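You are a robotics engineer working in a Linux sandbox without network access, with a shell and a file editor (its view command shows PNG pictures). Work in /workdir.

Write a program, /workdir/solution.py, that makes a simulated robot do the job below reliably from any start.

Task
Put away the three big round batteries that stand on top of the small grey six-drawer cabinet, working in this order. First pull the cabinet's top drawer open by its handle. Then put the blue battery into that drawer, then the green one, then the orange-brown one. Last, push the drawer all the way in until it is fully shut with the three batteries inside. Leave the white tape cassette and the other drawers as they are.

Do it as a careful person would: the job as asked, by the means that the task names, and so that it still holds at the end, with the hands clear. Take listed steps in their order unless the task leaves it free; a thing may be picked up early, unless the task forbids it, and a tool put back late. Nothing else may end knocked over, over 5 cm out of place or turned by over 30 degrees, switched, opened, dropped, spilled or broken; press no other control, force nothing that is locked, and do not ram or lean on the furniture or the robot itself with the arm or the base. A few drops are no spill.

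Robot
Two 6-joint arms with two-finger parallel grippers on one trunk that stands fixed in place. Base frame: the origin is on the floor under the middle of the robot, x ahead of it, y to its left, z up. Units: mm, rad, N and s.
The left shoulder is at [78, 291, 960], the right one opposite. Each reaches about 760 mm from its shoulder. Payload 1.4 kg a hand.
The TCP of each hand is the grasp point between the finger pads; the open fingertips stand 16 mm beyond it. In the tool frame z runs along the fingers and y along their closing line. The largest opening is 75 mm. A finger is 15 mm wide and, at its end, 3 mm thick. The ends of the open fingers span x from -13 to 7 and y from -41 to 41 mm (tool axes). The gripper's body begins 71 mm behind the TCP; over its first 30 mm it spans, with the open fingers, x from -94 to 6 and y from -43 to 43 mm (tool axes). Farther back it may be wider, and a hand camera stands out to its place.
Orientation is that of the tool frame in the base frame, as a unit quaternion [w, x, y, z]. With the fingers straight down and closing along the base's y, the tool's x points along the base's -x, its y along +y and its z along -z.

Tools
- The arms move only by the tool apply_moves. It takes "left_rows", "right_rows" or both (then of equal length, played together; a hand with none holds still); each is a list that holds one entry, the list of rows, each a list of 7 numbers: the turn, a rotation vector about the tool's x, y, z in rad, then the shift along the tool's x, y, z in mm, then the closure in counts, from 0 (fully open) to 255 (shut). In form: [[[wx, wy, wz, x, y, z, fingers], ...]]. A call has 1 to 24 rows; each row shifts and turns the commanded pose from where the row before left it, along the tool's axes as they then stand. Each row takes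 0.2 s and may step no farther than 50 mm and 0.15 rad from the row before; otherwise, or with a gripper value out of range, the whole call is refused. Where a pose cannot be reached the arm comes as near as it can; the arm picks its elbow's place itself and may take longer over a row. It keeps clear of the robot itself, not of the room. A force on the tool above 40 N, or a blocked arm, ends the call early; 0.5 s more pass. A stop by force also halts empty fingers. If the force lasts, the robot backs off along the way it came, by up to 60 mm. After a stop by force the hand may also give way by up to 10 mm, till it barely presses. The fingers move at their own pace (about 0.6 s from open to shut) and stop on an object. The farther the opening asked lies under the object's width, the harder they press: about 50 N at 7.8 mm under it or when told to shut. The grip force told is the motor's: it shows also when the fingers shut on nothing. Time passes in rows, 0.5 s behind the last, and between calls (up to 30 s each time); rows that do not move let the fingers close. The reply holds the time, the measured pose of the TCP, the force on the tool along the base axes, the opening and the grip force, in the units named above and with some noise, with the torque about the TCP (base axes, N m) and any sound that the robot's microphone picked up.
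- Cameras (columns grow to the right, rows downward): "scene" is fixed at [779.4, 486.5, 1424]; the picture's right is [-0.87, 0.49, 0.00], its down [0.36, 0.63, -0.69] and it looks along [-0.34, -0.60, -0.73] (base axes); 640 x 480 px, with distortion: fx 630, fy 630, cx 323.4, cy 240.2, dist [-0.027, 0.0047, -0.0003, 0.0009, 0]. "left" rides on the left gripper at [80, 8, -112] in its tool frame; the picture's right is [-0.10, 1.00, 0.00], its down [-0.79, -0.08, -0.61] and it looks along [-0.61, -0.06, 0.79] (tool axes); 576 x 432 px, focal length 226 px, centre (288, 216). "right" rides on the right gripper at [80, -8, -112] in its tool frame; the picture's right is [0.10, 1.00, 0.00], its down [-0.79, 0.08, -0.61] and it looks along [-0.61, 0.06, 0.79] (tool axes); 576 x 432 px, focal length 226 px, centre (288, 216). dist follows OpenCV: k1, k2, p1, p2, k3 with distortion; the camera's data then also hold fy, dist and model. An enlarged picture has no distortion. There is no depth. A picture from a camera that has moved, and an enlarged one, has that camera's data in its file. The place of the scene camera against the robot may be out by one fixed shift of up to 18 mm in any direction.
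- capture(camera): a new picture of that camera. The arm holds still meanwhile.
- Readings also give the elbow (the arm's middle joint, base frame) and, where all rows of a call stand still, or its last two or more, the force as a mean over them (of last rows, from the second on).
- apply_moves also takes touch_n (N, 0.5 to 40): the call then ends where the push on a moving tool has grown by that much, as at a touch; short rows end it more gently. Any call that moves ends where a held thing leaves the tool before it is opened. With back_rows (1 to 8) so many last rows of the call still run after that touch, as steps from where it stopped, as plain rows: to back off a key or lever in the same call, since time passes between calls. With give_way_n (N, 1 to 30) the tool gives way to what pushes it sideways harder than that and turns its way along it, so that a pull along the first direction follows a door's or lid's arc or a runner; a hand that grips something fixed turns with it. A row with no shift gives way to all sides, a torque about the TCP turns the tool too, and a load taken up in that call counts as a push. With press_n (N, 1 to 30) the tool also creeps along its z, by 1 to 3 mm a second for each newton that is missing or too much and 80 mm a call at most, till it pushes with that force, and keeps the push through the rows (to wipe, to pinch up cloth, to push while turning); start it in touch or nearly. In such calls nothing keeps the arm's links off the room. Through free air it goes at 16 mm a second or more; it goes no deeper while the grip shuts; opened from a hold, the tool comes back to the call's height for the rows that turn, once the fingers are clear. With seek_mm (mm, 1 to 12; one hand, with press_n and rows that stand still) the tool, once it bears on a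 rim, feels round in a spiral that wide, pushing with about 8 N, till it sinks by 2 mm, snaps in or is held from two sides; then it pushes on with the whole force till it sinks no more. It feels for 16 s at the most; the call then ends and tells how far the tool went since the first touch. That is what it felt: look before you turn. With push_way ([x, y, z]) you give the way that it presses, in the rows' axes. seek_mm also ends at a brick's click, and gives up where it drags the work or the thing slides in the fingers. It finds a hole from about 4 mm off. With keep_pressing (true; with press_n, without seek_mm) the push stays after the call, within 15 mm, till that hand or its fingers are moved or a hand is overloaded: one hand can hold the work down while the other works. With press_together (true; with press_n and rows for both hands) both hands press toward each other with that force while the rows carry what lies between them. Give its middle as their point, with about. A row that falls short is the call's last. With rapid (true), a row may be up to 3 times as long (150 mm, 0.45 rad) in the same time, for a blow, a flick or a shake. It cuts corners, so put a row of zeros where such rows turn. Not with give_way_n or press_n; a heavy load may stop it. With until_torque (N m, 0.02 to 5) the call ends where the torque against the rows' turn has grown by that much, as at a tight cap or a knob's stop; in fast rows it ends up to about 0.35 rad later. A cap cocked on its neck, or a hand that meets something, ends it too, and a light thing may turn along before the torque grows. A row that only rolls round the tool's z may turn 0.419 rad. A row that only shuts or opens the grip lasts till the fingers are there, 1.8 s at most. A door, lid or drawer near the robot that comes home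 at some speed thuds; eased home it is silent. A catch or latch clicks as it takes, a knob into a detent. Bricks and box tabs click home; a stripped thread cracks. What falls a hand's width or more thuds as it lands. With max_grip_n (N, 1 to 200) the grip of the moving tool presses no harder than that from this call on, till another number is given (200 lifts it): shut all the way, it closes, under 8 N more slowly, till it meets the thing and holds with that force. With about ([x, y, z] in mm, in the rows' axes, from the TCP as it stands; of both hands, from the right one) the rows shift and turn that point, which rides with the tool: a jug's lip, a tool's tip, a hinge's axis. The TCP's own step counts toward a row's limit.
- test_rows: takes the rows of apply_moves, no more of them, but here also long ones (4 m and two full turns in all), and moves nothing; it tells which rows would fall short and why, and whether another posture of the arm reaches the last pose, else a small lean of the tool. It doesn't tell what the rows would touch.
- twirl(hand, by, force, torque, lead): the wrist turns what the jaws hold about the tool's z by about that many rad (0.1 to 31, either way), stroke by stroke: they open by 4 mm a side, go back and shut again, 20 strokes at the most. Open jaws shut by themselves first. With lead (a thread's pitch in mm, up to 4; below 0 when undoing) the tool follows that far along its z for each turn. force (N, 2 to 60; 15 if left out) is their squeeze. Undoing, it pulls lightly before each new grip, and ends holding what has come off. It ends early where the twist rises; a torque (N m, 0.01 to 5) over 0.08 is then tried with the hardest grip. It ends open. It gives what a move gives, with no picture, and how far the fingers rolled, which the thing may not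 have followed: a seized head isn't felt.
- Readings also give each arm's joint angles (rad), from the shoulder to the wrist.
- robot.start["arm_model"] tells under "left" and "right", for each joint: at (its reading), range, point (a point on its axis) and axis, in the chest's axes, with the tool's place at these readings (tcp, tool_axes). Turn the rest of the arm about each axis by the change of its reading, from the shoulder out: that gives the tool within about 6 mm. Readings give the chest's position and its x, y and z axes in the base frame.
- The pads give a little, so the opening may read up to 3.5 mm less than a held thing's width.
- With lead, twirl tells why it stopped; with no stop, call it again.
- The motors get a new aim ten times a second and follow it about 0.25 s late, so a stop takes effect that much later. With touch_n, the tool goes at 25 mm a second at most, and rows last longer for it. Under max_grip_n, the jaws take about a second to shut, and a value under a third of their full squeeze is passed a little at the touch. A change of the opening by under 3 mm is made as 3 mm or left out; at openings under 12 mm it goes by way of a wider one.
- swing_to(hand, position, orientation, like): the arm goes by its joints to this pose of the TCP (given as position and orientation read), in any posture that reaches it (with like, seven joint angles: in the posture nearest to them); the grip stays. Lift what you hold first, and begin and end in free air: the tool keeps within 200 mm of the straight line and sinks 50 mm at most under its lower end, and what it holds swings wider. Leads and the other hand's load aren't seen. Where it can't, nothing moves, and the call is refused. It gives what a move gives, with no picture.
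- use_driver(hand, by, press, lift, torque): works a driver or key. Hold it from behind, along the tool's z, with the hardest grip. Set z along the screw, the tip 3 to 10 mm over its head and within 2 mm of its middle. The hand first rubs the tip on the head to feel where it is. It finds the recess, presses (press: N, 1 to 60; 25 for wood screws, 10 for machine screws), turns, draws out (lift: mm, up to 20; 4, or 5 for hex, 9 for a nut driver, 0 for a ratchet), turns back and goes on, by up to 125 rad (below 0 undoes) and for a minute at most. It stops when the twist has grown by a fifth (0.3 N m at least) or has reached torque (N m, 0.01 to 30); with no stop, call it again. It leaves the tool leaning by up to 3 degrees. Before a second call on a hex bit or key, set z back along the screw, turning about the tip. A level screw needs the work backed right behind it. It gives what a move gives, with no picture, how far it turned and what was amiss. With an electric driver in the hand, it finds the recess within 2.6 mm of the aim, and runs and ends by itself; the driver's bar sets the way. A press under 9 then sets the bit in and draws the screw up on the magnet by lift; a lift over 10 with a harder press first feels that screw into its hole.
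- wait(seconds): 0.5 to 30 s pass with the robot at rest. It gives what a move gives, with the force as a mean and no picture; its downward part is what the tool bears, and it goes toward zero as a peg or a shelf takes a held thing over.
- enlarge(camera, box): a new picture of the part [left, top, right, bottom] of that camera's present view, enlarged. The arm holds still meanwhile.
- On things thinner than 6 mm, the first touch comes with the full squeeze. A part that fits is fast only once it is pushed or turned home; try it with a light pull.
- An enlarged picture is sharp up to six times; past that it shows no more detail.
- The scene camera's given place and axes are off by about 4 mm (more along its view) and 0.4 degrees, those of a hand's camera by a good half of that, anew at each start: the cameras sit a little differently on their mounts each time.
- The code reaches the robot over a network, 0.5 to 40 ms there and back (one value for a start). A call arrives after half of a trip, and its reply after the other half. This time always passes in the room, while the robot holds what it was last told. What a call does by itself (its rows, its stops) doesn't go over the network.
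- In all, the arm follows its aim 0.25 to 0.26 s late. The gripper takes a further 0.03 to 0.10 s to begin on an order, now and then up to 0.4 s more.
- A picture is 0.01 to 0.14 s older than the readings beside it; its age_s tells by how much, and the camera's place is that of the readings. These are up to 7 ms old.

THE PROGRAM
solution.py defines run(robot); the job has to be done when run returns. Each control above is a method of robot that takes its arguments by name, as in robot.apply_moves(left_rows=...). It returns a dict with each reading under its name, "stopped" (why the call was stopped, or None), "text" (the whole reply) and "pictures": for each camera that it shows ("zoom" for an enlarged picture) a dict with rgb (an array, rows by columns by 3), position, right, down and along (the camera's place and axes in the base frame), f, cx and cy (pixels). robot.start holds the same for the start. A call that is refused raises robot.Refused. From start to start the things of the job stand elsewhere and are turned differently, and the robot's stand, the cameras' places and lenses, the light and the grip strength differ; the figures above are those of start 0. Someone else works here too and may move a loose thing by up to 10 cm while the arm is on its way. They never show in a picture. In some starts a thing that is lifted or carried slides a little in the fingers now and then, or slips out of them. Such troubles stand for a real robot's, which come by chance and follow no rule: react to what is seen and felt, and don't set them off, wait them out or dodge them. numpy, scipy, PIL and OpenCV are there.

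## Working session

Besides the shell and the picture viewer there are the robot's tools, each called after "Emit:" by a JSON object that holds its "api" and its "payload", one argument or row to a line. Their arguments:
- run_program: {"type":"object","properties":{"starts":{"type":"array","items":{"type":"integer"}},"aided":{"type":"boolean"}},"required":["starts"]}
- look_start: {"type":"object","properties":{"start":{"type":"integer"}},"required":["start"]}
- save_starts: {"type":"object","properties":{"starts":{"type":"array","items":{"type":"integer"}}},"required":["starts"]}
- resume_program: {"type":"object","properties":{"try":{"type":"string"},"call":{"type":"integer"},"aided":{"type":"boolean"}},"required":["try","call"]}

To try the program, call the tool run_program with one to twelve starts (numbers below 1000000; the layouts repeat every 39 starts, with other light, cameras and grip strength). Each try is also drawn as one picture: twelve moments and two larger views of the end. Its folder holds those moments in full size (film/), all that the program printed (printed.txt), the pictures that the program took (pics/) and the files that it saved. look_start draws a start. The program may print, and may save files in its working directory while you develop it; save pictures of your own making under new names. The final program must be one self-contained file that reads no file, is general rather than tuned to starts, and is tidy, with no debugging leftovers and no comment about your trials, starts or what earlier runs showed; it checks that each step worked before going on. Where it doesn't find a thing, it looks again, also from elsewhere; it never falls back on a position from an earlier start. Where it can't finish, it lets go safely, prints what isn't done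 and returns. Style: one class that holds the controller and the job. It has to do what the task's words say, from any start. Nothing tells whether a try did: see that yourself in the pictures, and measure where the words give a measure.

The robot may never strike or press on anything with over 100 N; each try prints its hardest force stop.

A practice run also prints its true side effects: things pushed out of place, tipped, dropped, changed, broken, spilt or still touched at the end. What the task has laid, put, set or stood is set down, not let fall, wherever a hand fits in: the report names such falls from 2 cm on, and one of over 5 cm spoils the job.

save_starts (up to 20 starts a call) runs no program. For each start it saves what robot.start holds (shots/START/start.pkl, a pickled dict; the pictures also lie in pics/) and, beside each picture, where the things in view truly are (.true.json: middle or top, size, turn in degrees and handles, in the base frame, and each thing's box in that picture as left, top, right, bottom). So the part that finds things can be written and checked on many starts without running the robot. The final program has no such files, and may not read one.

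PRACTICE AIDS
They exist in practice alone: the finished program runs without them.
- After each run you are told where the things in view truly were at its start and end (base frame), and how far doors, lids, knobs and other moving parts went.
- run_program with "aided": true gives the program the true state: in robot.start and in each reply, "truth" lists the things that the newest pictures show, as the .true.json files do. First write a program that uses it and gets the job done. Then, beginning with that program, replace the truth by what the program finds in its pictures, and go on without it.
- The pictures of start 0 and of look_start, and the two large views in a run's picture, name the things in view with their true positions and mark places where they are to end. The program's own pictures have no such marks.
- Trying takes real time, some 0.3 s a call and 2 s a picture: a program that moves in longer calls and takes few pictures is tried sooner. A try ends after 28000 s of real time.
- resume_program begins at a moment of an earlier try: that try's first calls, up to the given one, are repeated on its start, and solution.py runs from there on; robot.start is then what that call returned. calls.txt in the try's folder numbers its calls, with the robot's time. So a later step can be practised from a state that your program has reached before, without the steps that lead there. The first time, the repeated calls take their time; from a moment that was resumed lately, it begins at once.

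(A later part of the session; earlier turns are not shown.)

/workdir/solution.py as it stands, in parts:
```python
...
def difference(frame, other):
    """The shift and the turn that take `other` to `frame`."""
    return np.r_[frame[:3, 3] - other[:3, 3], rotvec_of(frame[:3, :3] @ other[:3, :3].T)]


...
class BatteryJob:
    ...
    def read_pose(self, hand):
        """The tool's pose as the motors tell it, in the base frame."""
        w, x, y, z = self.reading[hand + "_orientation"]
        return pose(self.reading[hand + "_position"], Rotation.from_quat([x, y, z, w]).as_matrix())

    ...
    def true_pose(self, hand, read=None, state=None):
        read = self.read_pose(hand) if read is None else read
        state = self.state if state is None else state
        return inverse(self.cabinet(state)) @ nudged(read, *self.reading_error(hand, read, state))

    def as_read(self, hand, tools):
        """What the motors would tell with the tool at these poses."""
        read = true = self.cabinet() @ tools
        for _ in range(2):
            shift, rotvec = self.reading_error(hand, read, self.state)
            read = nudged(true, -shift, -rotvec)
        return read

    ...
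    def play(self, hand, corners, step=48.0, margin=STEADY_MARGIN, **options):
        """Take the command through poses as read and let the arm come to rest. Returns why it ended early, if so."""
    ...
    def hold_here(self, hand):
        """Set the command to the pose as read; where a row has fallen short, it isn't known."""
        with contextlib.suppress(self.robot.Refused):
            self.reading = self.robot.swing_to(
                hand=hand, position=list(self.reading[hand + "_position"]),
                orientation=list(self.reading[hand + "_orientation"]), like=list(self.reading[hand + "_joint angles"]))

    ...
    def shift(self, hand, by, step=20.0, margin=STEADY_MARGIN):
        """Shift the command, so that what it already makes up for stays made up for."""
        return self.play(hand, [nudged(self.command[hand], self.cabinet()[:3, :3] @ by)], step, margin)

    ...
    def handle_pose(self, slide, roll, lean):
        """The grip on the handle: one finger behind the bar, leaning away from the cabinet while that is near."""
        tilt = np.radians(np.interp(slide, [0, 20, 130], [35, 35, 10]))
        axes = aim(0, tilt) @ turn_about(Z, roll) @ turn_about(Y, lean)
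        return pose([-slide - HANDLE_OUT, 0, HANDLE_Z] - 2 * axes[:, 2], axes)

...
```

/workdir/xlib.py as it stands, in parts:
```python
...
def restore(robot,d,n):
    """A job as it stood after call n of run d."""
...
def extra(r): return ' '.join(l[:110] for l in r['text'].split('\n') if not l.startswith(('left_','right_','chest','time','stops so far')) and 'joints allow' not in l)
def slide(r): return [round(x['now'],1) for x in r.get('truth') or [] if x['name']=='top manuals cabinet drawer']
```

Emit:
{"api": "resume_program", "payload": {
  "try": "028_start19",
  "call": 23,
  "aided": true
}}

```text
start 19: the program ran to its end; ended at 35 s after 4 calls; force stops 1, the hardest at 40 N; side effects: paper drawers drawer6 is still touched; picture: runs/030_start19/film.png
truly, at the start (base frame, mm): top manuals cabinet drawer middle [698.0, -20.0, 537.0], slid to 0.0 (shut 0.0, open 315.0); d cell middle [757.0, -75.0, 650.0], turned -73.0 degrees; d cell middle [664.0, -126.0, 650.0], turned -136.0 degrees; d cell middle [662.0, -45.0, 650.0], turned -52.0 degrees; dehumidifier power button middle [612.0, -465.0, 920.0], slid to -0.0 (shut 0.0, open 4.0)
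truly, at the end (base frame, mm): top manuals cabinet drawer middle [697.0, -20.0, 537.0], slid to 0.4 (shut 0.0, open 315.0); d cell middle [757.0, -75.0, 650.0], turned -73.0 degrees; d cell middle [664.0, -126.0, 650.0], turned -136.0 degrees; d cell middle [662.0, -45.0, 650.0], turned -52.0 degrees; second manuals cabinet drawer middle [698.0, -20.0, 441.0], slid to 0.0 (shut 0.0, open 315.0); third manuals cabinet drawer middle [698.0, -20.0, 345.0], slid to 0.0 (shut 0.0, open 315.0); new label tape cassette middle [830.0, -20.0, 630.0], turned 90.0 degrees; furnace service switch middle [475.0, 548.0, 780.0], turned to 50.0 degrees (shut 0.0, open 50.0); fourth manuals cabinet drawer middle [698.0, -20.0, 249.0], slid to 0.0 (shut 0.0, open 315.0); furnace burner door middle [298.0, 593.0, 1160.0], turned to 0.0 degrees (shut 0.0, open 100.0); fifth manuals cabinet drawer middle [698.0, -20.0, 153.0], slid to 0.0 (shut 0.0, open 315.0)
truly, parts that move: top manuals cabinet drawer slides from 0 (shut) to 315 (open) mm: 0 at the start, 0 to 0.4 on the way, 0.4 at the end; dehumidifier power button slides from 0 (shut) to 4 (open) mm: -0 at the start, -0 to -0 on the way, -0 at the end; second manuals cabinet drawer slides from 0 (shut) to 315 (open) mm: 0 at the start, 0 to 0 on the way, 0 at the end; third manuals cabinet drawer slides from 0 (shut) to 315 (open) mm: 0 at the start, 0 to 0 on the way, 0 at the end; furnace service switch turns from 0 (shut) to 50 (open) degrees: 50 at the start, 50 to 50 on the way, 50 at the end; fourth manuals cabinet drawer slides from 0 (shut) to 315 (open) mm: 0 at the start, 0 to 0 on the way, 0 at the end; furnace burner door turns from 0 (shut) to 100 (open) degrees: 0 at the start, 0 to 0 on the way, 0 at the end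; fifth manuals cabinet drawer slides from 0 (shut) to 315 (open) mm: 0 at the start, 0 to 0 on the way, 0 at the end
10 [-50.   -8.3 -43.5] [-5.1 14.7  1.8] pos [-43.4   2.2 552.2] F [ 0.9 -5.3  9.1] T [2.5 1.7 1.9] dq [ 24.3  62.4   1.9  79.  -40.9  21. ] tau [ 26.3  38.7  15.3   4.8 -10.    2.3] K [108.2  62.  809.2   6.1  24.5  11.1] [0.1] 
20 [-100.1  -16.7  -87. ] [-10.3  29.5   3.7] pos [-45.    2.4 550.4] F [-6.3 -9.9 25.1] T [7.  0.5 2.5] dq [  34.7  120.1   39.8   86.7 -174.3   28.9] tau [ 27.6  91.6  29.7   4.5 -21.5   1.7] K [79.5 76.2 74.6  5.2 12.3  5.8] [-0.0] 
25 [-125.1  -20.8 -108.8] [-12.8  36.9   4.6] pos [-46.    2.2 549.2] F [ -7.3 -11.8  32.3] T [ 8.7 -0.3  2.1] dq [  38.8  156.5   40.1  100.5 -255.7   29.6] tau [ 34.3 122.6  44.2   6.6 -30.4   1.8] K [ 88.5  78.3 110.    6.6  11.9   6. ] [-0.0] 
solution.py:1503: RuntimeWarning: divide by zero encountered in divide
  print(tag,'pos',j.true_pose(h)[:3,3],'F',W[:3],'T',W[3:]/100,'dq',(ac-a)*1000,'tau',tau*10,'K',tau/(ac-a),slide(r),extra(r))
30 [-150.1  -25.  -130.5] [-15.4  44.2   5.5] pos [-44.3  -0.4 548.6] F [-2.3 -3.8  1. ] T [-1.1 -2.6 -1.7] dq [0. 0. 0. 0. 0. 0.] tau [ 13.7 -11.  -11.5  -6.2  -7.9  -1.4] K [ inf -inf -inf -inf -inf -inf] [0.4] stopped in row 4 (right hand): the force on the tool passed its limit at 40 N (the readings are from after the
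```

```bash
cd /workdir && cat > x4.py <<'EOF'
def run(robot):
    j=restore(robot,'028_start19',23); h='right'; j.slide=0
    c0=j.command[h].copy(); r0=j.read_pose(h)
    def show(tag):
        r=j.reading; rd=j.read_pose(h)
        print(tag,r['time'],'pos',j.true_pose(h)[:3,3],'rot',np.degrees(difference(rd,r0)[3:]),'F',r[h+'_ft_force'],'T',r[h+'_torque'],slide(r),r['text'][-420:] if tag==0 else extra(r))
    for k in range(8):
        d=j.read_pose(h)[:3,:3].T@(-4*X)
        j.reading=robot.apply_moves(right_rows=[[[0,0,0,*d.tolist(),255]]*(8 if k==0 else 3)],give_way_n=3); show(k)
        if j.reading['stopped'] or slide(j.reading)[0]>30: break
EOF
cat src/[a-y]_*.py xlib.py x4.py > solution.py
```

```text
(no output)
```

Emit:
{"api": "resume_program", "payload": {
  "try": "028_start19",
  "call": 23,
  "aided": true
}}

```text
start 19: the program ran to its end; ended at 30 s after 3 calls; force stops 0; side effects: paper drawers drawer6 is still touched; picture: runs/031_start19/film.png
truly, at the start (base frame, mm): top manuals cabinet drawer middle [698.0, -20.0, 537.0], slid to 0.0 (shut 0.0, open 315.0); d cell middle [757.0, -75.0, 650.0], turned -73.0 degrees; d cell middle [664.0, -126.0, 650.0], turned -136.0 degrees; d cell middle [662.0, -45.0, 650.0], turned -52.0 degrees; dehumidifier power button middle [612.0, -465.0, 920.0], slid to -0.0 (shut 0.0, open 4.0)
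truly, at the end (base frame, mm): top manuals cabinet drawer middle [655.0, -20.0, 537.0], slid to 42.9 (shut 0.0, open 315.0); d cell middle [757.0, -75.0, 650.0], turned -73.0 degrees; d cell middle [664.0, -126.0, 650.0], turned -136.0 degrees; d cell middle [662.0, -45.0, 650.0], turned -52.0 degrees; second manuals cabinet drawer middle [698.0, -20.0, 441.0], slid to 0.0 (shut 0.0, open 315.0); third manuals cabinet drawer middle [698.0, -20.0, 345.0], slid to 0.0 (shut 0.0, open 315.0); furnace service switch middle [475.0, 548.0, 780.0], turned to 50.0 degrees (shut 0.0, open 50.0); new label tape cassette middle [830.0, -20.0, 630.0], turned 90.0 degrees; fourth manuals cabinet drawer middle [698.0, -20.0, 249.0], slid to 0.0 (shut 0.0, open 315.0); furnace burner door middle [298.0, 593.0, 1160.0], turned to 0.0 degrees (shut 0.0, open 100.0); fifth manuals cabinet drawer middle [698.0, -20.0, 153.0], slid to 0.0 (shut 0.0, open 315.0)
truly, parts that move: top manuals cabinet drawer slides from 0 (shut) to 315 (open) mm: 0 at the start, 0 to 42.9 on the way, 42.9 at the end; dehumidifier power button slides from 0 (shut) to 4 (open) mm: -0 at the start, -0 to -0 on the way, -0 at the end; second manuals cabinet drawer slides from 0 (shut) to 315 (open) mm: 0 at the start, 0 to 0 on the way, 0 at the end; third manuals cabinet drawer slides from 0 (shut) to 315 (open) mm: 0 at the start, 0 to 0 on the way, 0 at the end; furnace service switch turns from 0 (shut) to 50 (open) degrees: 50 at the start, 50 to 50 on the way, 50 at the end; fourth manuals cabinet drawer slides from 0 (shut) to 315 (open) mm: 0 at the start, 0 to 0 on the way, 0 at the end; furnace burner door turns from 0 (shut) to 100 (open) degrees: 0 at the start, 0 to 0 on the way, 0 at the end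; fifth manuals cabinet drawer slides from 0 (shut) to 315 (open) mm: 0 at the start, 0 to 0 on the way, 0 at the end
0 28.2 pos [-44.8   1.8 554.5] rot [ 2.6 -4.   1. ] F [21.4, 5.9, -12.6] T [-0.17, 0.15, 0.11] [1.9] -0.296, 0.71, -0.62, 0.153]
right_ft_force: [21.4, 5.9, -12.6]
right_torque: [-0.17, 0.15, 0.11]
right_width: 11.5
right_finger_force: 52.9
right_joint angles: [0.648, 1.63, 0.0, 1.134, -0.284, 1.74, -1.115]
right_elbow: [286.0, -129.2, 943.9]
right joints allow a turn about the tool's z of: [3.142, -0.873]
chest position: [0.4, 0.2, 960.0]
chest axes: [[1.0, 0.0, -0.0006], [0.0, 1.0, -0.0001], [0.0006, 0.0001, 1.0]]
1 29.3 pos [-58.    2.2 554.2] rot [ 0.7 -6.6 -0.1] F [11.4, 1.4, -4.8] T [0.25, 0.05, 0.49] [15.3] 
2 30.4 pos [-85.5   2.6 553.4] rot [-1.5 -5.  -1.6] F [3.1, 1.3, 0.5] T [0.06, -0.09, 0.1] [42.9]
```

```bash
cd /workdir && cat > x4.py <<'EOF'
def run(robot):
    j=restore(robot,'028_start19',23); h='right'; j.slide=0
    c0=j.command[h].copy(); r0=j.read_pose(h)
    def show(tag):
        r=j.reading; rd=j.read_pose(h)
        print(tag,r['time'],'pos',j.true_pose(h)[:3,3],'rot',np.degrees(difference(rd,r0)[3:]),'F',r[h+'_ft_force'],slide(r),extra(r))
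    for k in range(18):
        d=j.read_pose(h)[:3,:3].T@(-2*X)
        j.reading=robot.apply_moves(right_rows=[[[0,0,0,*d.tolist(),255]]*(14 if k==0 else 2)],give_way_n=1); show(k)
        if j.reading['stopped'] or slide(j.reading)[0]>8: break
    j.command[h]=j.read_pose(h); j.hold_here(h); show('sync')
    j.play(h,[j.as_read(h,j.handle_pose(30,-np.pi/2,np.radians(-12)))],8); show('30')
    j.play(h,[j.as_read(h,j.handle_pose(10,-np.pi/2,np.radians(-12)))],4); show('10')
    for k in range(16):
        j.shift(h,3*X); show('push')
        if j.reading['stopped']: break
EOF
cat src/[a-y]_*.py xlib.py x4.py > solution.py
```

```text
(no output)
```

Emit:
{"api": "resume_program", "payload": {
  "try": "028_start19",
  "call": 23,
  "aided": true
}}

```text
start 19: the program ran to its end; ended at 59 s after 24 calls; force stops 1, the hardest at 40 N; side effects: paper drawers drawer6 is still touched; picture: runs/032_start19/film.png
truly, at the start (base frame, mm): top manuals cabinet drawer middle [698.0, -20.0, 537.0], slid to 0.0 (shut 0.0, open 315.0); d cell middle [757.0, -75.0, 650.0], turned -73.0 degrees; d cell middle [664.0, -126.0, 650.0], turned -136.0 degrees; d cell middle [662.0, -45.0, 650.0], turned -52.0 degrees; dehumidifier power button middle [612.0, -465.0, 920.0], slid to -0.0 (shut 0.0, open 4.0)
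truly, at the end (base frame, mm): top manuals cabinet drawer middle [697.0, -20.0, 537.0], slid to 0.3 (shut 0.0, open 315.0); d cell middle [757.0, -75.0, 650.0], turned -73.0 degrees; d cell middle [664.0, -126.0, 650.0], turned -136.0 degrees; d cell middle [662.0, -45.0, 650.0], turned -52.0 degrees; second manuals cabinet drawer middle [698.0, -20.0, 441.0], slid to 0.0 (shut 0.0, open 315.0); third manuals cabinet drawer middle [698.0, -20.0, 345.0], slid to 0.0 (shut 0.0, open 315.0); new label tape cassette middle [830.0, -20.0, 630.0], turned 90.0 degrees; furnace service switch middle [475.0, 548.0, 780.0], turned to 50.0 degrees (shut 0.0, open 50.0); fourth manuals cabinet drawer middle [698.0, -20.0, 249.0], slid to 0.0 (shut 0.0, open 315.0); furnace burner door middle [298.0, 593.0, 1160.0], turned to 0.0 degrees (shut 0.0, open 100.0); fifth manuals cabinet drawer middle [698.0, -20.0, 153.0], slid to 0.0 (shut 0.0, open 315.0)
truly, parts that move: top manuals cabinet drawer slides from 0 (shut) to 315 (open) mm: 0 at the start, 0 to 11.7 on the way, 0.3 at the end; dehumidifier power button slides from 0 (shut) to 4 (open) mm: -0 at the start, -0 to -0 on the way, -0 at the end; second manuals cabinet drawer slides from 0 (shut) to 315 (open) mm: 0 at the start, 0 to 0 on the way, 0 at the end; third manuals cabinet drawer slides from 0 (shut) to 315 (open) mm: 0 at the start, 0 to 0 on the way, 0 at the end; furnace service switch turns from 0 (shut) to 50 (open) degrees: 50 at the start, 50 to 50 on the way, 50 at the end; fourth manuals cabinet drawer slides from 0 (shut) to 315 (open) mm: 0 at the start, 0 to 0 on the way, 0 at the end; furnace burner door turns from 0 (shut) to 100 (open) degrees: 0 at the start, 0 to 0 on the way, 0 at the end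; fifth manuals cabinet drawer slides from 0 (shut) to 315 (open) mm: 0 at the start, 0 to 0 on the way, 0 at the end
0 29.4 pos [-44.2   1.9 554.2] rot [ 1.4 -2.3  0.3] F [17.6, 4.8, -9.3] [1.5] 
1 30.3 pos [-44.6   1.9 554.2] rot [ 1.7 -2.7  0.3] F [19.3, 4.2, -10.9] [1.9] 
2 31.2 pos [-44.9   2.  554.6] rot [ 1.8 -2.9  0.4] F [23.2, 7.8, -16.3] [2.1] 
3 32.2 pos [-46.8   2.4 554.4] rot [ 1.6 -3.6  0.2] F [23.4, 2.9, -12.2] [3.7] 
4 33.3 pos [-54.4   2.4 554.5] rot [ 0.9 -4.2  0. ] F [18.4, 5.7, -12.4] [11.7] 
sync 34.1 pos [-52.1   2.1 554.3] rot [ 1.3 -4.2  0.1] F [9.3, 4.1, -5.1] [11.0] 
30 35.8 pos [-49.2   1.8 554.4] rot [ 2.5 -2.4  1.2] F [16.6, 6.0, -13.1] [6.8] 
10 38.0 pos [-41.9   1.7 553.8] rot [ 2.1 -0.6  0.9] F [2.2, -1.3, 0.0] [0.6] heard: click
push 39.3 pos [-41.3   1.7 553.8] rot [ 2.  -0.5  1. ] F [-1.0, -2.8, 0.2] [0.4] 
push 40.6 pos [-41.2   1.8 553.9] rot [ 1.8 -0.1  0.8] F [-1.0, -3.7, 1.2] [0.3] 
push 42.0 pos [-40.6   1.7 553.7] rot [1.4 0.5 0.6] F [-4.4, -2.9, 1.9] [0.1] 
push 43.3 pos [-40.2   1.6 553.4] rot [1.  1.  0.4] F [-6.8, -4.7, 5.1] [-0.0] 
push 44.7 pos [-39.8   1.3 553.3] rot [0.7 1.6 0.1] F [-9.2, -5.0, 6.5] [-0.0] 
push 46.0 pos [-39.    0.3 553.2] rot [ 0.2  2.3 -0.3] F [-11.2, -7.1, 9.2] [-0.0] 
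push 47.3 pos [-38.4  -0.1 553.1] rot [-0.2  2.7 -0.5] F [-11.4, -6.6, 9.8] [-0.0] 
push 48.7 pos [-38.1  -0.2 552.9] rot [-0.7  3.4 -0.8] F [-13.3, -6.8, 13.0] [-0.0] 
push 50.0 pos [-37.8  -0.2 552.7] rot [-1.   3.9 -1. ] F [-14.9, -8.7, 13.3] [-0.0] 
push 51.4 pos [-37.6  -0.1 552.6] rot [-1.3  4.4 -1. ] F [-15.9, -8.0, 14.5] [-0.0] 
push 52.7 pos [-37.2  -0.1 552.4] rot [-1.6  4.8 -1.2] F [-16.6, -7.4, 15.4] [-0.0] 
push 54.0 pos [-36.7   0.1 552. ] rot [-2.2  5.4 -1.4] F [-18.7, -7.7, 16.9] [-0.0] 
push 55.4 pos [-36.5   0.5 551.9] rot [-2.4  6.  -1.6] F [-20.3, -8.0, 17.2] [-0.0] 
push 56.7 pos [-35.8   0.3 551.7] rot [-2.9  6.4 -1.7] F [-20.5, -7.5, 19.0] [-0.0] 
push 58.0 pos [-35.5   0.4 551.6] rot [-3.   6.8 -1.8] F [-20.8, -6.7, 17.7] [-0.0] 
push 58.9 pos [-37.4   0.4 552.3] rot [-3.   7.6 -2.9] F [-4.2, -2.3, 2.3] [0.3] stopped in row 2 (right hand): the force on the tool passed its limit at 40 N (the readings are from after the
```

```bash
cd /workdir && cat > x4.py <<'EOF'
def run(robot):
    j=restore(robot,'028_start19',23); h='right'; j.slide=0
    c0=j.command[h].copy(); r0=j.read_pose(h)
    def show(tag):
        r=j.reading; rd=j.read_pose(h)
        print(tag,r['time'],'pos',j.true_pose(h)[:3,3],'rot',np.degrees(difference(rd,r0)[3:]),'F',r[h+'_ft_force'],slide(r),extra(r))
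    def rows(by,n,**o):
        d=j.read_pose(h)[:3,:3].T@(by*X)
        j.reading=robot.apply_moves(right_rows=[[[0,0,0,*d.tolist(),255]]*n],**o); show(f'{by}x{n} {o}')
    for k in range(14):
        rows(2,14 if k==0 else 3,give_way_n=1)
        if j.reading['stopped']: break
    w=(j.read_pose(h)[:3,:3].T@X).tolist()
    rows(0,24,press_n=30,push_way=w)
    j.command[h]=j.read_pose(h); j.hold_here(h); show('sync')
    rows(25,5,give_way_n=1)
    rows(-25,5)
EOF
cat src/[a-y]_*.py xlib.py x4.py > solution.py
```

```text
(no output)
```

Emit:
{"api": "resume_program", "payload": {
  "try": "028_start19",
  "call": 23,
  "aided": true
}}

```text
start 19: the program ran to its end; ended at 40 s after 11 calls; force stops 3, the hardest at 52 N; side effects: paper drawers drawer6 is still touched; picture: runs/033_start19/film.png
truly, at the start (base frame, mm): top manuals cabinet drawer middle [698.0, -20.0, 537.0], slid to 0.0 (shut 0.0, open 315.0); d cell middle [757.0, -75.0, 650.0], turned -73.0 degrees; d cell middle [664.0, -126.0, 650.0], turned -136.0 degrees; d cell middle [662.0, -45.0, 650.0], turned -52.0 degrees; dehumidifier power button middle [612.0, -465.0, 920.0], slid to -0.0 (shut 0.0, open 4.0)
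truly, at the end (base frame, mm): top manuals cabinet drawer middle [578.0, -20.0, 537.0], slid to 119.6 (shut 0.0, open 315.0); d cell middle [757.0, -75.0, 650.0], turned -73.0 degrees; d cell middle [664.0, -126.0, 650.0], turned -136.0 degrees; d cell middle [662.0, -45.0, 650.0], turned -52.0 degrees; second manuals cabinet drawer middle [698.0, -20.0, 441.0], slid to 0.0 (shut 0.0, open 315.0); furnace service switch middle [475.0, 548.0, 780.0], turned to 50.0 degrees (shut 0.0, open 50.0); third manuals cabinet drawer middle [698.0, -20.0, 345.0], slid to 0.0 (shut 0.0, open 315.0); fourth manuals cabinet drawer middle [698.0, -20.0, 249.0], slid to 0.0 (shut 0.0, open 315.0); new label tape cassette middle [830.0, -20.0, 630.0], turned 90.0 degrees; furnace burner door middle [298.0, 593.0, 1160.0], turned to 0.0 degrees (shut 0.0, open 100.0)
truly, parts that move: top manuals cabinet drawer slides from 0 (shut) to 315 (open) mm: 0 at the start, 0 to 119.6 on the way, 119.6 at the end; dehumidifier power button slides from 0 (shut) to 4 (open) mm: -0 at the start, -0 to -0 on the way, -0 at the end; second manuals cabinet drawer slides from 0 (shut) to 315 (open) mm: 0 at the start, 0 to 0 on the way, 0 at the end; third manuals cabinet drawer slides from 0 (shut) to 315 (open) mm: 0 at the start, 0 to 0 on the way, 0 at the end; furnace service switch turns from 0 (shut) to 50 (open) degrees: 50 at the start, 50 to 50 on the way, 50 at the end; fourth manuals cabinet drawer slides from 0 (shut) to 315 (open) mm: 0 at the start, 0 to 0 on the way, 0 at the end; furnace burner door turns from 0 (shut) to 100 (open) degrees: 0 at the start, 0 to 0 on the way, 0 at the end; fifth manuals cabinet drawer slides from 0 (shut) to 315 (open) mm: 0 at the start, 0 to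 0 on the way, 0 at the end
2x14 {'give_way_n': 1} 29.4 pos [-38.   -1.2 552.6] rot [-0.4 -6.  -0.3] F [-14.5, -4.1, 15.2] [-0.0] 
2x3 {'give_way_n': 1} 30.5 pos [-37.1  -1.  552.7] rot [-0.5 -8.6 -0.3] F [-15.3, -2.3, 11.5] [-0.0] 
2x3 {'give_way_n': 1} 31.6 pos [-36.7  -1.  552. ] rot [  0.4 -15.5   0.6] F [-16.5, -2.7, 12.9] [-0.0] 
2x3 {'give_way_n': 1} 32.8 pos [-35.9  -1.  551.5] rot [  0.5 -17.4   0.8] F [-24.3, -8.0, 20.1] [-0.0] 
2x3 {'give_way_n': 1} 33.9 pos [-34.8  -1.3 552. ] rot [  1.5 -24.9   2.6] F [-21.4, -6.0, 14.3] [-0.0] 
2x3 {'give_way_n': 1} 35.0 pos [-34.4  -1.4 551.4] rot [  1.3 -28.2   2.2] F [-21.6, -4.3, 15.4] [-0.0] 
2x3 {'give_way_n': 1} 36.0 pos [-36.8  -0.9 552.1] rot [  1.  -28.8   2.3] F [-5.0, -3.9, 5.7] [-0.0] stopped in row 3 (right hand): the force on the tool passed its limit at 40 N (the readings are from after the
0x24 {'press_n': 30, 'push_way': [0.23512470053258672, -0.45971775509019547, 0.8563737273260386]} 37.2 pos [-37.   -0.7 552.8] rot [ -0.2 -30.8   0.8] F [-0.5, 0.4, 0.3] [0.1] stopped in row 4 (right hand): the force on the tool passed its limit at 40 N (the readings are from after the
sync 38.0 pos [-37.5  -0.4 552.8] rot [ -0.1 -30.8   0.9] F [0.7, 0.5, -1.0] [0.1] 
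25x5 {'give_way_n': 1} 38.9 pos [-35.6   1.3 556.3] rot [ -1.5 -33.6  -0.5] F [8.2, 8.7, -7.5] [0.8] stopped in row 2 (right hand): the force on the tool passed its limit at 52 N (the readings are from after the
-25x5 {} 40.4 pos [-160.     2.8  552.9] rot [ -0.9 -32.2   0.9] F [2.8, 0.9, -0.6] [119.6]
```

```bash
cd /workdir && cat > x4.py <<'EOF'
def run(robot):
    j=restore(robot,'028_start19',23); h='right'; j.slide=0
    c0=j.command[h].copy(); r0=j.read_pose(h)
    def show(tag):
        r=j.reading; rd=j.read_pose(h)
        print(tag,r['time'],'pos',j.true_pose(h)[:3,3],'rot',np.degrees(difference(rd,r0)[3:]),'F',r[h+'_ft_force'],slide(r),extra(r)[:90])
    for d in ([1,0,0.3],[1,0.15,0.45]):
        for k in range(14):
            t=j.shift(h,np.array(d)*(30 if k==0 else 8),4); show(f'{d} {30+8*k}')
            if t: break
        j.play(h,[c0],10); show('back')
    j.shift(h,-70*np.array([1,0,0.3]),5); show('pull')
    j.play(h,[c0],5); show('back')
    j.shift(h,-80*X,20); show('tug20')
    j.play(h,[c0],5); show('back')
    j.shift(h,-90*X,30); show('tug30')
EOF
cat src/[a-y]_*.py xlib.py x4.py > solution.py
```

```text
(no output)
```

Emit:
{"api": "resume_program", "payload": {
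  "try": "028_start19",
  "call": 23,
  "aided": true
}}

```text
start 19: the program ran to its end; ended at 94 s after 35 calls; force stops 2, the hardest at 40 N; side effects: paper drawers drawer6 is still touched; picture: runs/034_start19/film.png
truly, at the start (base frame, mm): top manuals cabinet drawer middle [698.0, -20.0, 537.0], slid to 0.0 (shut 0.0, open 315.0); d cell middle [757.0, -75.0, 650.0], turned -73.0 degrees; d cell middle [664.0, -126.0, 650.0], turned -136.0 degrees; d cell middle [662.0, -45.0, 650.0], turned -52.0 degrees; dehumidifier power button middle [612.0, -465.0, 920.0], slid to -0.0 (shut 0.0, open 4.0)
truly, at the end (base frame, mm): top manuals cabinet drawer middle [697.0, -20.0, 537.0], slid to 0.6 (shut 0.0, open 315.0); d cell middle [757.0, -75.0, 650.0], turned -73.0 degrees; d cell middle [664.0, -126.0, 650.0], turned -136.0 degrees; d cell middle [662.0, -45.0, 650.0], turned -52.0 degrees; second manuals cabinet drawer middle [698.0, -20.0, 441.0], slid to 0.0 (shut 0.0, open 315.0); third manuals cabinet drawer middle [698.0, -20.0, 345.0], slid to 0.0 (shut 0.0, open 315.0); new label tape cassette middle [830.0, -20.0, 630.0], turned 90.0 degrees; furnace service switch middle [475.0, 548.0, 780.0], turned to 50.0 degrees (shut 0.0, open 50.0); fourth manuals cabinet drawer middle [698.0, -20.0, 249.0], slid to 0.0 (shut 0.0, open 315.0); furnace burner door middle [298.0, 593.0, 1160.0], turned to 0.0 degrees (shut 0.0, open 100.0); fifth manuals cabinet drawer middle [698.0, -20.0, 153.0], slid to 0.0 (shut 0.0, open 315.0)
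truly, parts that move: top manuals cabinet drawer slides from 0 (shut) to 315 (open) mm: 0 at the start, 0 to 39.2 on the way, 0.6 at the end; dehumidifier power button slides from 0 (shut) to 4 (open) mm: -0 at the start, -0 to -0 on the way, -0 at the end; second manuals cabinet drawer slides from 0 (shut) to 315 (open) mm: 0 at the start, 0 to 0 on the way, 0 at the end; third manuals cabinet drawer slides from 0 (shut) to 315 (open) mm: 0 at the start, 0 to 0 on the way, 0 at the end; furnace service switch turns from 0 (shut) to 50 (open) degrees: 50 at the start, 50 to 50 on the way, 50 at the end; fourth manuals cabinet drawer slides from 0 (shut) to 315 (open) mm: 0 at the start, 0 to 0 on the way, 0 at the end; furnace burner door turns from 0 (shut) to 100 (open) degrees: 0 at the start, 0 to 0 on the way, 0 at the end; fifth manuals cabinet drawer slides from 0 (shut) to 315 (open) mm: 0 at the start, 0 to 0 on the way, 0 at the end
 110 45.0 pos [-23.9   4.7 546.7] rot [ 1.8 11.5  0.4] F [-10.3, 6.2, 2.3] [-0.0] 
[1, 0, 0.3] 118 46.5 pos [-25.    3.6 546.9] rot [ 2.2 11.8  0.7] F [-21.0, -0.1, 8.0] [-0.0] 
[1, 0, 0.3] 126 48.0 pos [-25.4   3.1 547.4] rot [ 2.5 12.7  0.8] F [-11.8, 6.2, 2.5] [-0.0] 
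[1, 0, 0.3] 134 49.6 pos [-23.8   3.5 547. ] rot [ 2.7 12.8  1. ] F [-5.5, 10.7, -0.8] [-0.0] 
back 53.7 pos [-39.3   2.  551.1] rot [2.  0.7 1.1] F [-7.2, -7.9, 5.7] [0.1] 
[1, 0.15, 0.45] 30 56.7 pos [-35.6   0.1 550.7] rot [-0.9  5.8 -1. ] F [-15.3, -6.5, 11.1] [-0.0] 
[1, 0.15, 0.45] 38 58.4 pos [-34.9   0.4 550.2] rot [-1.6  7.  -1.3] F [-15.1, -4.4, 10.0] [-0.0] 
[1, 0.15, 0.45] 46 60.1 pos [-32.9   1.3 549.5] rot [-2.4  8.4 -1.5] F [-11.5, -0.9, 8.4] [-0.0] 
[1, 0.15, 0.45] 54 62.1 pos [-35.7  -1.2 539.8] rot [-3.2 10.8 -1.8] F [-1.1, 7.4, -0.8] [-0.0] 
[1, 0.15, 0.45] 62 63.6 pos [-25.8   5.4 546.1] rot [-1.4  8.5 -1.7] F [-1.7, 6.5, -2.5] [-0.0] 
[1, 0.15, 0.45] 70 65.2 pos [-23.5   6.6 545. ] rot [-1.   8.2 -1.5] F [-0.6, 7.1, -3.8] [-0.0] 
[1, 0.15, 0.45] 78 66.7 pos [-22.5   7.  543.9] rot [ 0.5  8.4 -0.9] F [-11.4, 0.2, 1.1] [-0.0] 
[1, 0.15, 0.45] 86 68.2 pos [-23.4   6.3 544.8] rot [ 0.8  9.6 -0.7] F [-4.7, 4.3, -3.1] [-0.0] 
[1, 0.15, 0.45] 94 69.8 pos [-23.    6.4 544.9] rot [ 1.   9.9 -0.6] F [-0.3, 7.7, -7.5] [-0.0] 
[1, 0.15, 0.45] 102 71.3 pos [-24.7   5.1 545.6] rot [ 1.3  9.9 -0.4] F [-14.7, -1.7, -0.4] [-0.0] 
[1, 0.15, 0.45] 110 72.9 pos [-24.3   5.1 545.7] rot [ 1.7 10.9 -0.2] F [-1.6, 7.6, -8.2] [-0.0] 
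[1, 0.15, 0.45] 118 74.4 pos [-22.7   5.8 545.2] rot [ 2.1 10.9 -0. ] F [-0.4, 8.6, -11.5] [-0.0] 
[1, 0.15, 0.45] 126 75.9 pos [-23.2   5.3 545.4] rot [ 2.2 10.9 -0. ] F [-5.1, 6.4, -9.9] [-0.0] 
[1, 0.15, 0.45] 134 77.5 pos [-22.3   5.8 545.3] rot [ 2.5 11.4  0.2] F [4.1, 11.3, -15.6] [-0.0] 
back 81.8 pos [-38.2   2.1 549.3] rot [3.3 0.4 1.4] F [-5.0, -6.0, 2.7] [0.3] 
pull 86.0 pos [-79.8   2.5 549.9] rot [ 0.7 -5.9  0.3] F [3.3, -2.2, 1.8] [39.2] 
back 90.1 pos [-37.8   1.5 549.8] rot [ 1.4 -0.7  0.3] F [-3.8, -1.1, 1.1] [0.2] heard: click
tug20 91.7 pos [-38.9   2.  550.2] rot [ 4.3 -5.1  2.1] F [4.8, 0.0, -0.7] [0.8] heard: click stopped in row 4 (right hand): the force on the tool passed its limit at 40 N
back 93.2 pos [-38.3   2.  549.8] rot [ 0.9  0.1 -0.2] F [-1.8, -1.5, -0.2] [0.3] 
tug30 94.5 pos [-38.6   2.2 550. ] rot [ 3.6 -4.5  1.6] F [4.0, 2.7, -1.0] [0.6] heard: click stopped in row 4 (right hand): the force on the tool passed its limit at 40 N
```

```bash
cd /workdir && cat src/d_cells.py && cat chk.py && cat ed.py
```

```text
# ------------------------------------------------------------------ seeing the batteries
# A battery is a pose: the origin in the middle of its coloured band, z along its axis.

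DIRECTIONS = np.array([[np.cos(a), np.sin(a)] for a in np.arange(32) * np.pi / 16])


def grey_of(view, camera=None):
    """The colour that grey has in this picture: that of the cabinet's top, else of the whole."""
    pixels = view["rgb"][view["free"]][::7]
    if camera is not None:
        spots = grid(np.arange(10, DEPTH, 12), np.arange(-130, 131, 12), [TOP])
        ok, row, col = in_sight(view, project(view, camera, spots))
        if ok.sum() > 150:
            pixels = view["rgb"][row[ok], col[ok]]
    shares = np.median(pixels / (pixels.sum(axis=1, keepdims=True) + 1.0), axis=0)
    return shares / shares.mean() * max(np.median(pixels), 60)


def colour_blobs(view, colour, grey):
    """The outlines of the patches of one colour, each as the corners of its convex hull."""
    light = cv2.GaussianBlur(view["rgb"].astype(np.float32), (0, 0), 0.7) / grey.astype(np.float32)
    offset = (light - light.mean(axis=2, keepdims=True)) / (light.sum(axis=2, keepdims=True) + 0.1)
    wanted = np.array(colour) - 1 / 3
    amount = offset @ unit(wanted)
    mask = (amount > 0.42 * np.linalg.norm(wanted)) & (amount > 0.94 * np.linalg.norm(offset, axis=2))
    mask = cv2.medianBlur((mask & view["free"]).astype(np.uint8), 3)
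    count, labels = cv2.connectedComponents(cv2.dilate(mask, np.ones((7, 7))))
    labels *= mask
    areas = np.bincount(labels.ravel(), minlength=count)
    largest = [k for k in 1 + np.argsort(-areas[1:])[:12] if areas[k] >= 20]
    return [cv2.convexHull(cv2.findNonZero((labels == k).astype(np.uint8)))[:, 0].astype(float) for k in largest]


def blob_spot(view, camera, blob, height):
    """Where the middle of a blob lies if it is at that height, and its area there in mm2."""
    way = ray(view, camera, (blob.min(0) + blob.max(0)) / 2)
    distance = (height - camera[2, 3]) / way[2] if abs(way[2]) > 0.02 else -1
    if distance < 30:
        return np.full(3, np.inf), 0.0
    slant = way @ camera[:3, 2]
    area = cv2.contourArea(blob.astype(np.float32)) * (distance / view["f"]) ** 2 * slant ** 3
    return camera[:3, 3] + distance * way, area


def band_points(cell, eye, rings=2):
    """Points on the side of a battery's band that faces the eye."""
    local = (eye - cell[:3, 3]) @ cell[:3, :3]
    spread = np.arccos(min(BAND_RADIUS / max(np.hypot(*local[:2]), 1e-6), 0.999))
    angles = np.arctan2(local[1], local[0]) + np.linspace(-spread, spread, 21)
    ring = BAND_RADIUS * np.c_[np.cos(angles), np.sin(angles), 0 * angles]
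    return carry(cell, np.concatenate([ring + z * Z for z in np.linspace(-BAND_HALF, BAND_HALF, rings)]))


def overlap(view, camera, blob, cell, slide):
    """How well a blob covers what can be seen of a battery's band, from 0 to 1."""
    points = band_points(cell, camera[:3, 3], rings=9)
    pixels = project(view, camera, points)
    seen = in_sight(view, pixels, 0)[0] & ~hidden(camera[:3, 3], points, slide)
    if seen.mean() < 0.15:
        return 0.0
    model, blob = cv2.convexHull(pixels[seen].astype(np.float32)), cv2.convexHull(blob.astype(np.float32))
    shared = cv2.intersectConvexConvex(model, blob)[0]
    return min(shared / (cv2.contourArea(model) + cv2.contourArea(blob) - shared + 1e-6), 1.0)


def fit_cell(view, camera, blob, cell, freedoms, slide):
    """Move a battery till its band's outline meets the blob's.

    Each row of `freedoms` is a shift and a turn by which the battery may well be off."""
    eye = camera[:3, 3]
    outline = (blob @ DIRECTIONS.T).max(0) + 0.9
    clear = in_sight(view, blob[(blob @ DIRECTIONS.T).argmax(0)] + 3 * DIRECTIONS, 0)[0]

    def moved(amounts):
        change = amounts @ freedoms
        return nudged(cell, change[:3], change[3:])

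    def extents(points):
        return np.nan_to_num(project(view, camera, points) @ DIRECTIONS.T, nan=-1e3)

    def misfit(amounts, weights):
        return np.r_[(extents(band_points(moved(amounts), eye)).max(0) - outline) * weights, amounts]

    amounts = np.zeros(len(freedoms))
    for scale in (50.0, 3.0, 1.5):
        points = band_points(moved(amounts), eye)
        reached = extents(points)
        extremes = points[reached.argmax(0)]
        use = clear & in_sight(view, project(view, camera, extremes), 0)[0] & ~hidden(eye, extremes, slide)
        weights = 0.35 * use / np.hypot(1, (reached.max(0) - outline) / scale)
        amounts = least_squares(misfit, amounts, args=(weights,), max_nfev=8).x
    return moved(amounts)


def is_standing(cell):
    return abs(cell[2, 2]) > 0.7


def width_across(tool, cell):
    """How wide a battery is between a tool's fingers."""
    return CELL_LENGTH if abs(tool[:3, 1] @ cell[:3, 2]) > 0.7 else 2 * CELL_RADIUS


def in_drawer(cell):
    return cell[2, 3] < DRAWER_TOP


def rest_height(standing):
    """The height of the band's middle over what a battery rests on."""
    return BAND_MIDDLE if standing else CELL_RADIUS


def over(level, spot, slide, margin):
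    """Whether a spot lies over the cabinet's top or over the open part of the drawer."""
    low, high, half = (0, DEPTH, HALF_WIDTH) if level == TOP else (PANEL - slide, 60, INNER_Y)
    return ((spot[..., 0] > low - margin) & (spot[..., 0] < high + margin)
            & (np.abs(spot[..., 1]) < half + margin))


def cell_guesses(view, camera, blobs, slide):
    """Batteries at rest that could explain the blobs, each with its blob."""
    guesses = []
    for blob, level in itertools.product(blobs, (TOP, FLOOR) if slide > 50 else (TOP,)):
        for standing in (True, False):
            spot, area = blob_spot(view, camera, blob, level + rest_height(standing))
            if not (150 < area < 3000 and over(level, spot, slide, 40)):
                continue
            freedoms = np.diag([30, 30, 1.5, 0, 0, 0.6])[[0, 1, 2] if standing else [0, 1, 2, 5]]
            fits = [fit_cell(view, camera, blob, pose(spot, axes), freedoms, slide)
                    for axes in ([np.eye(3)] if standing else aim(np.radians([0, 45, 90, 135]), np.pi / 2))]
            match, cell = max(((overlap(view, camera, blob, c, slide), c) for c in fits), key=lambda m: m[0])
            if match > 0.55 and over(level, cell[:3, 3], slide, 3):
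                guesses.append((cell, blob))
                if match > 0.92:
                    break
    return guesses


def batteries_spot(views):
    """Roughly where the batteries stand in the base frame: the best group of patches of their colours and size."""
    found = []
    for view, (name, colour) in itertools.product(views, COLOURS.items()):
        for blob in colour_blobs(view, colour, grey_of(view)):
            spot, area = blob_spot(view, view["camera"], blob, TOP + BAND_MIDDLE)
            if 400 < area < 1800 and spot[0] > 200 and np.hypot(*spot[:2]) < 1100:
                found.append(((view["name"], name), spot))
    groups = [{key: other for key, other in sorted(found, key=lambda f: -np.linalg.norm(f[1] - spot))
               if np.linalg.norm(other - spot) < 260} for _, spot in found]
    group = max(groups, key=len, default={})
    return np.mean(list(group.values()), axis=0) if len(group) >= 2 else None


import sys,glob,re,numpy as np
for d in sorted(glob.glob(f'runs/{sys.argv[1]}*'),key=lambda p:int(p.split('start')[1].split('_')[0])):
    T=open(d+'/trace.txt').read().split('\n'); o=[]; last=None; sl=0; first=None; picks=[]; weak=0; fmax=0
    for l in T:
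        if 'TRUTH' in l:
            t=eval(l[l.index('{'):]); c=t.get('cells'); sl=t.get('slide',0)
            if c:
                first=first or c
                if last and len(c)==len(last)==3:
                    for k,(a,b) in enumerate(zip(last,c)):
                        if abs(b[3]-a[3])>8: o.append(f'{l.split()[1]}:{"bgo"[k]} tilt {b}')
                        elif np.abs(np.subtract(a,b)[:3]).max()>8 and not re.search('put|set_down|shut_dr|shift<pick_str',prev): o.append(f'{l.split()[1]}:{"bgo"[k]} moved {a[:3]}->{b[:3]}')
                last=c
            continue
        if l[:1].isdigit():
            prev=l; m=re.search(r' w [\d.]+ (.*)',l)
            if m and m.group(1).strip() not in('heard: click',): o.append(l.split()[0]+':'+l.split()[4][:18]+' '+re.sub(r'.* hand out of reach.*?\(','',m.group(1))[:70])
            m=re.search(r'F \[(.*?)\]',l)
            if m: fmax=max(fmax,np.linalg.norm([float(x) for x in m.group(1).split()]))
            if 'grip<shut_on' in l and float(l.split(' w ')[1].split()[0])<40: picks.append(pp+':'+l.split(' w ')[1].split()[0])
        if '> plan_pick' in l:
            m=re.search(r'(\w)\w+ \[.*az (\S+) tilt (\S+) bite (\S+) open (\d+) room (\S+)',l); pp=f'{m[1]}{m[3]}'+('' if m[4]=='16' else f'b{m[4]}')+('' if m[5]=='75' else 'n')+('S' if float(m[6])<3.5 else '') if m else None
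        if '> calibrate' in l and l.split()[4]=='0' and int(l.split()[2])>5: weak+=1
        if re.search(r'> (close_look|still_held) False|> (plan_\w+) None|Traceback',l): o.append(prev.split()[0]+':'+' '.join(l.split()[1:3]))
        if '> measure_slide' in l and (abs(float(l.split()[2].replace('None','0'))-sl)>3): o.append(f'slide {l.split()[2]} vs {sl}')
    ok=last and len(last)==3 and all(c[2]<560 and c[2]>525 for c in last) and sl<1
    print(d[5:],'OK' if ok else f'?? {sl} {last}',picks,f'weak{weak} F{fmax:.0f}',*o[:12],sep=' | ')
def sub(f,a,b):
    f='src/'+f if not f.startswith(('src','dev','/')) else f
    s=open(f).read(); assert s.count(a)==1,(f,s.count(a),a); open(f,'w').write(s.replace(a,b))
def block(f,start,end,new):
    f='src/'+f; s=open(f).read(); a=s.index(start); b=s.index(end,a+1) if end else len(s); open(f,'w').write(s[:a]+new+s[b:])
```

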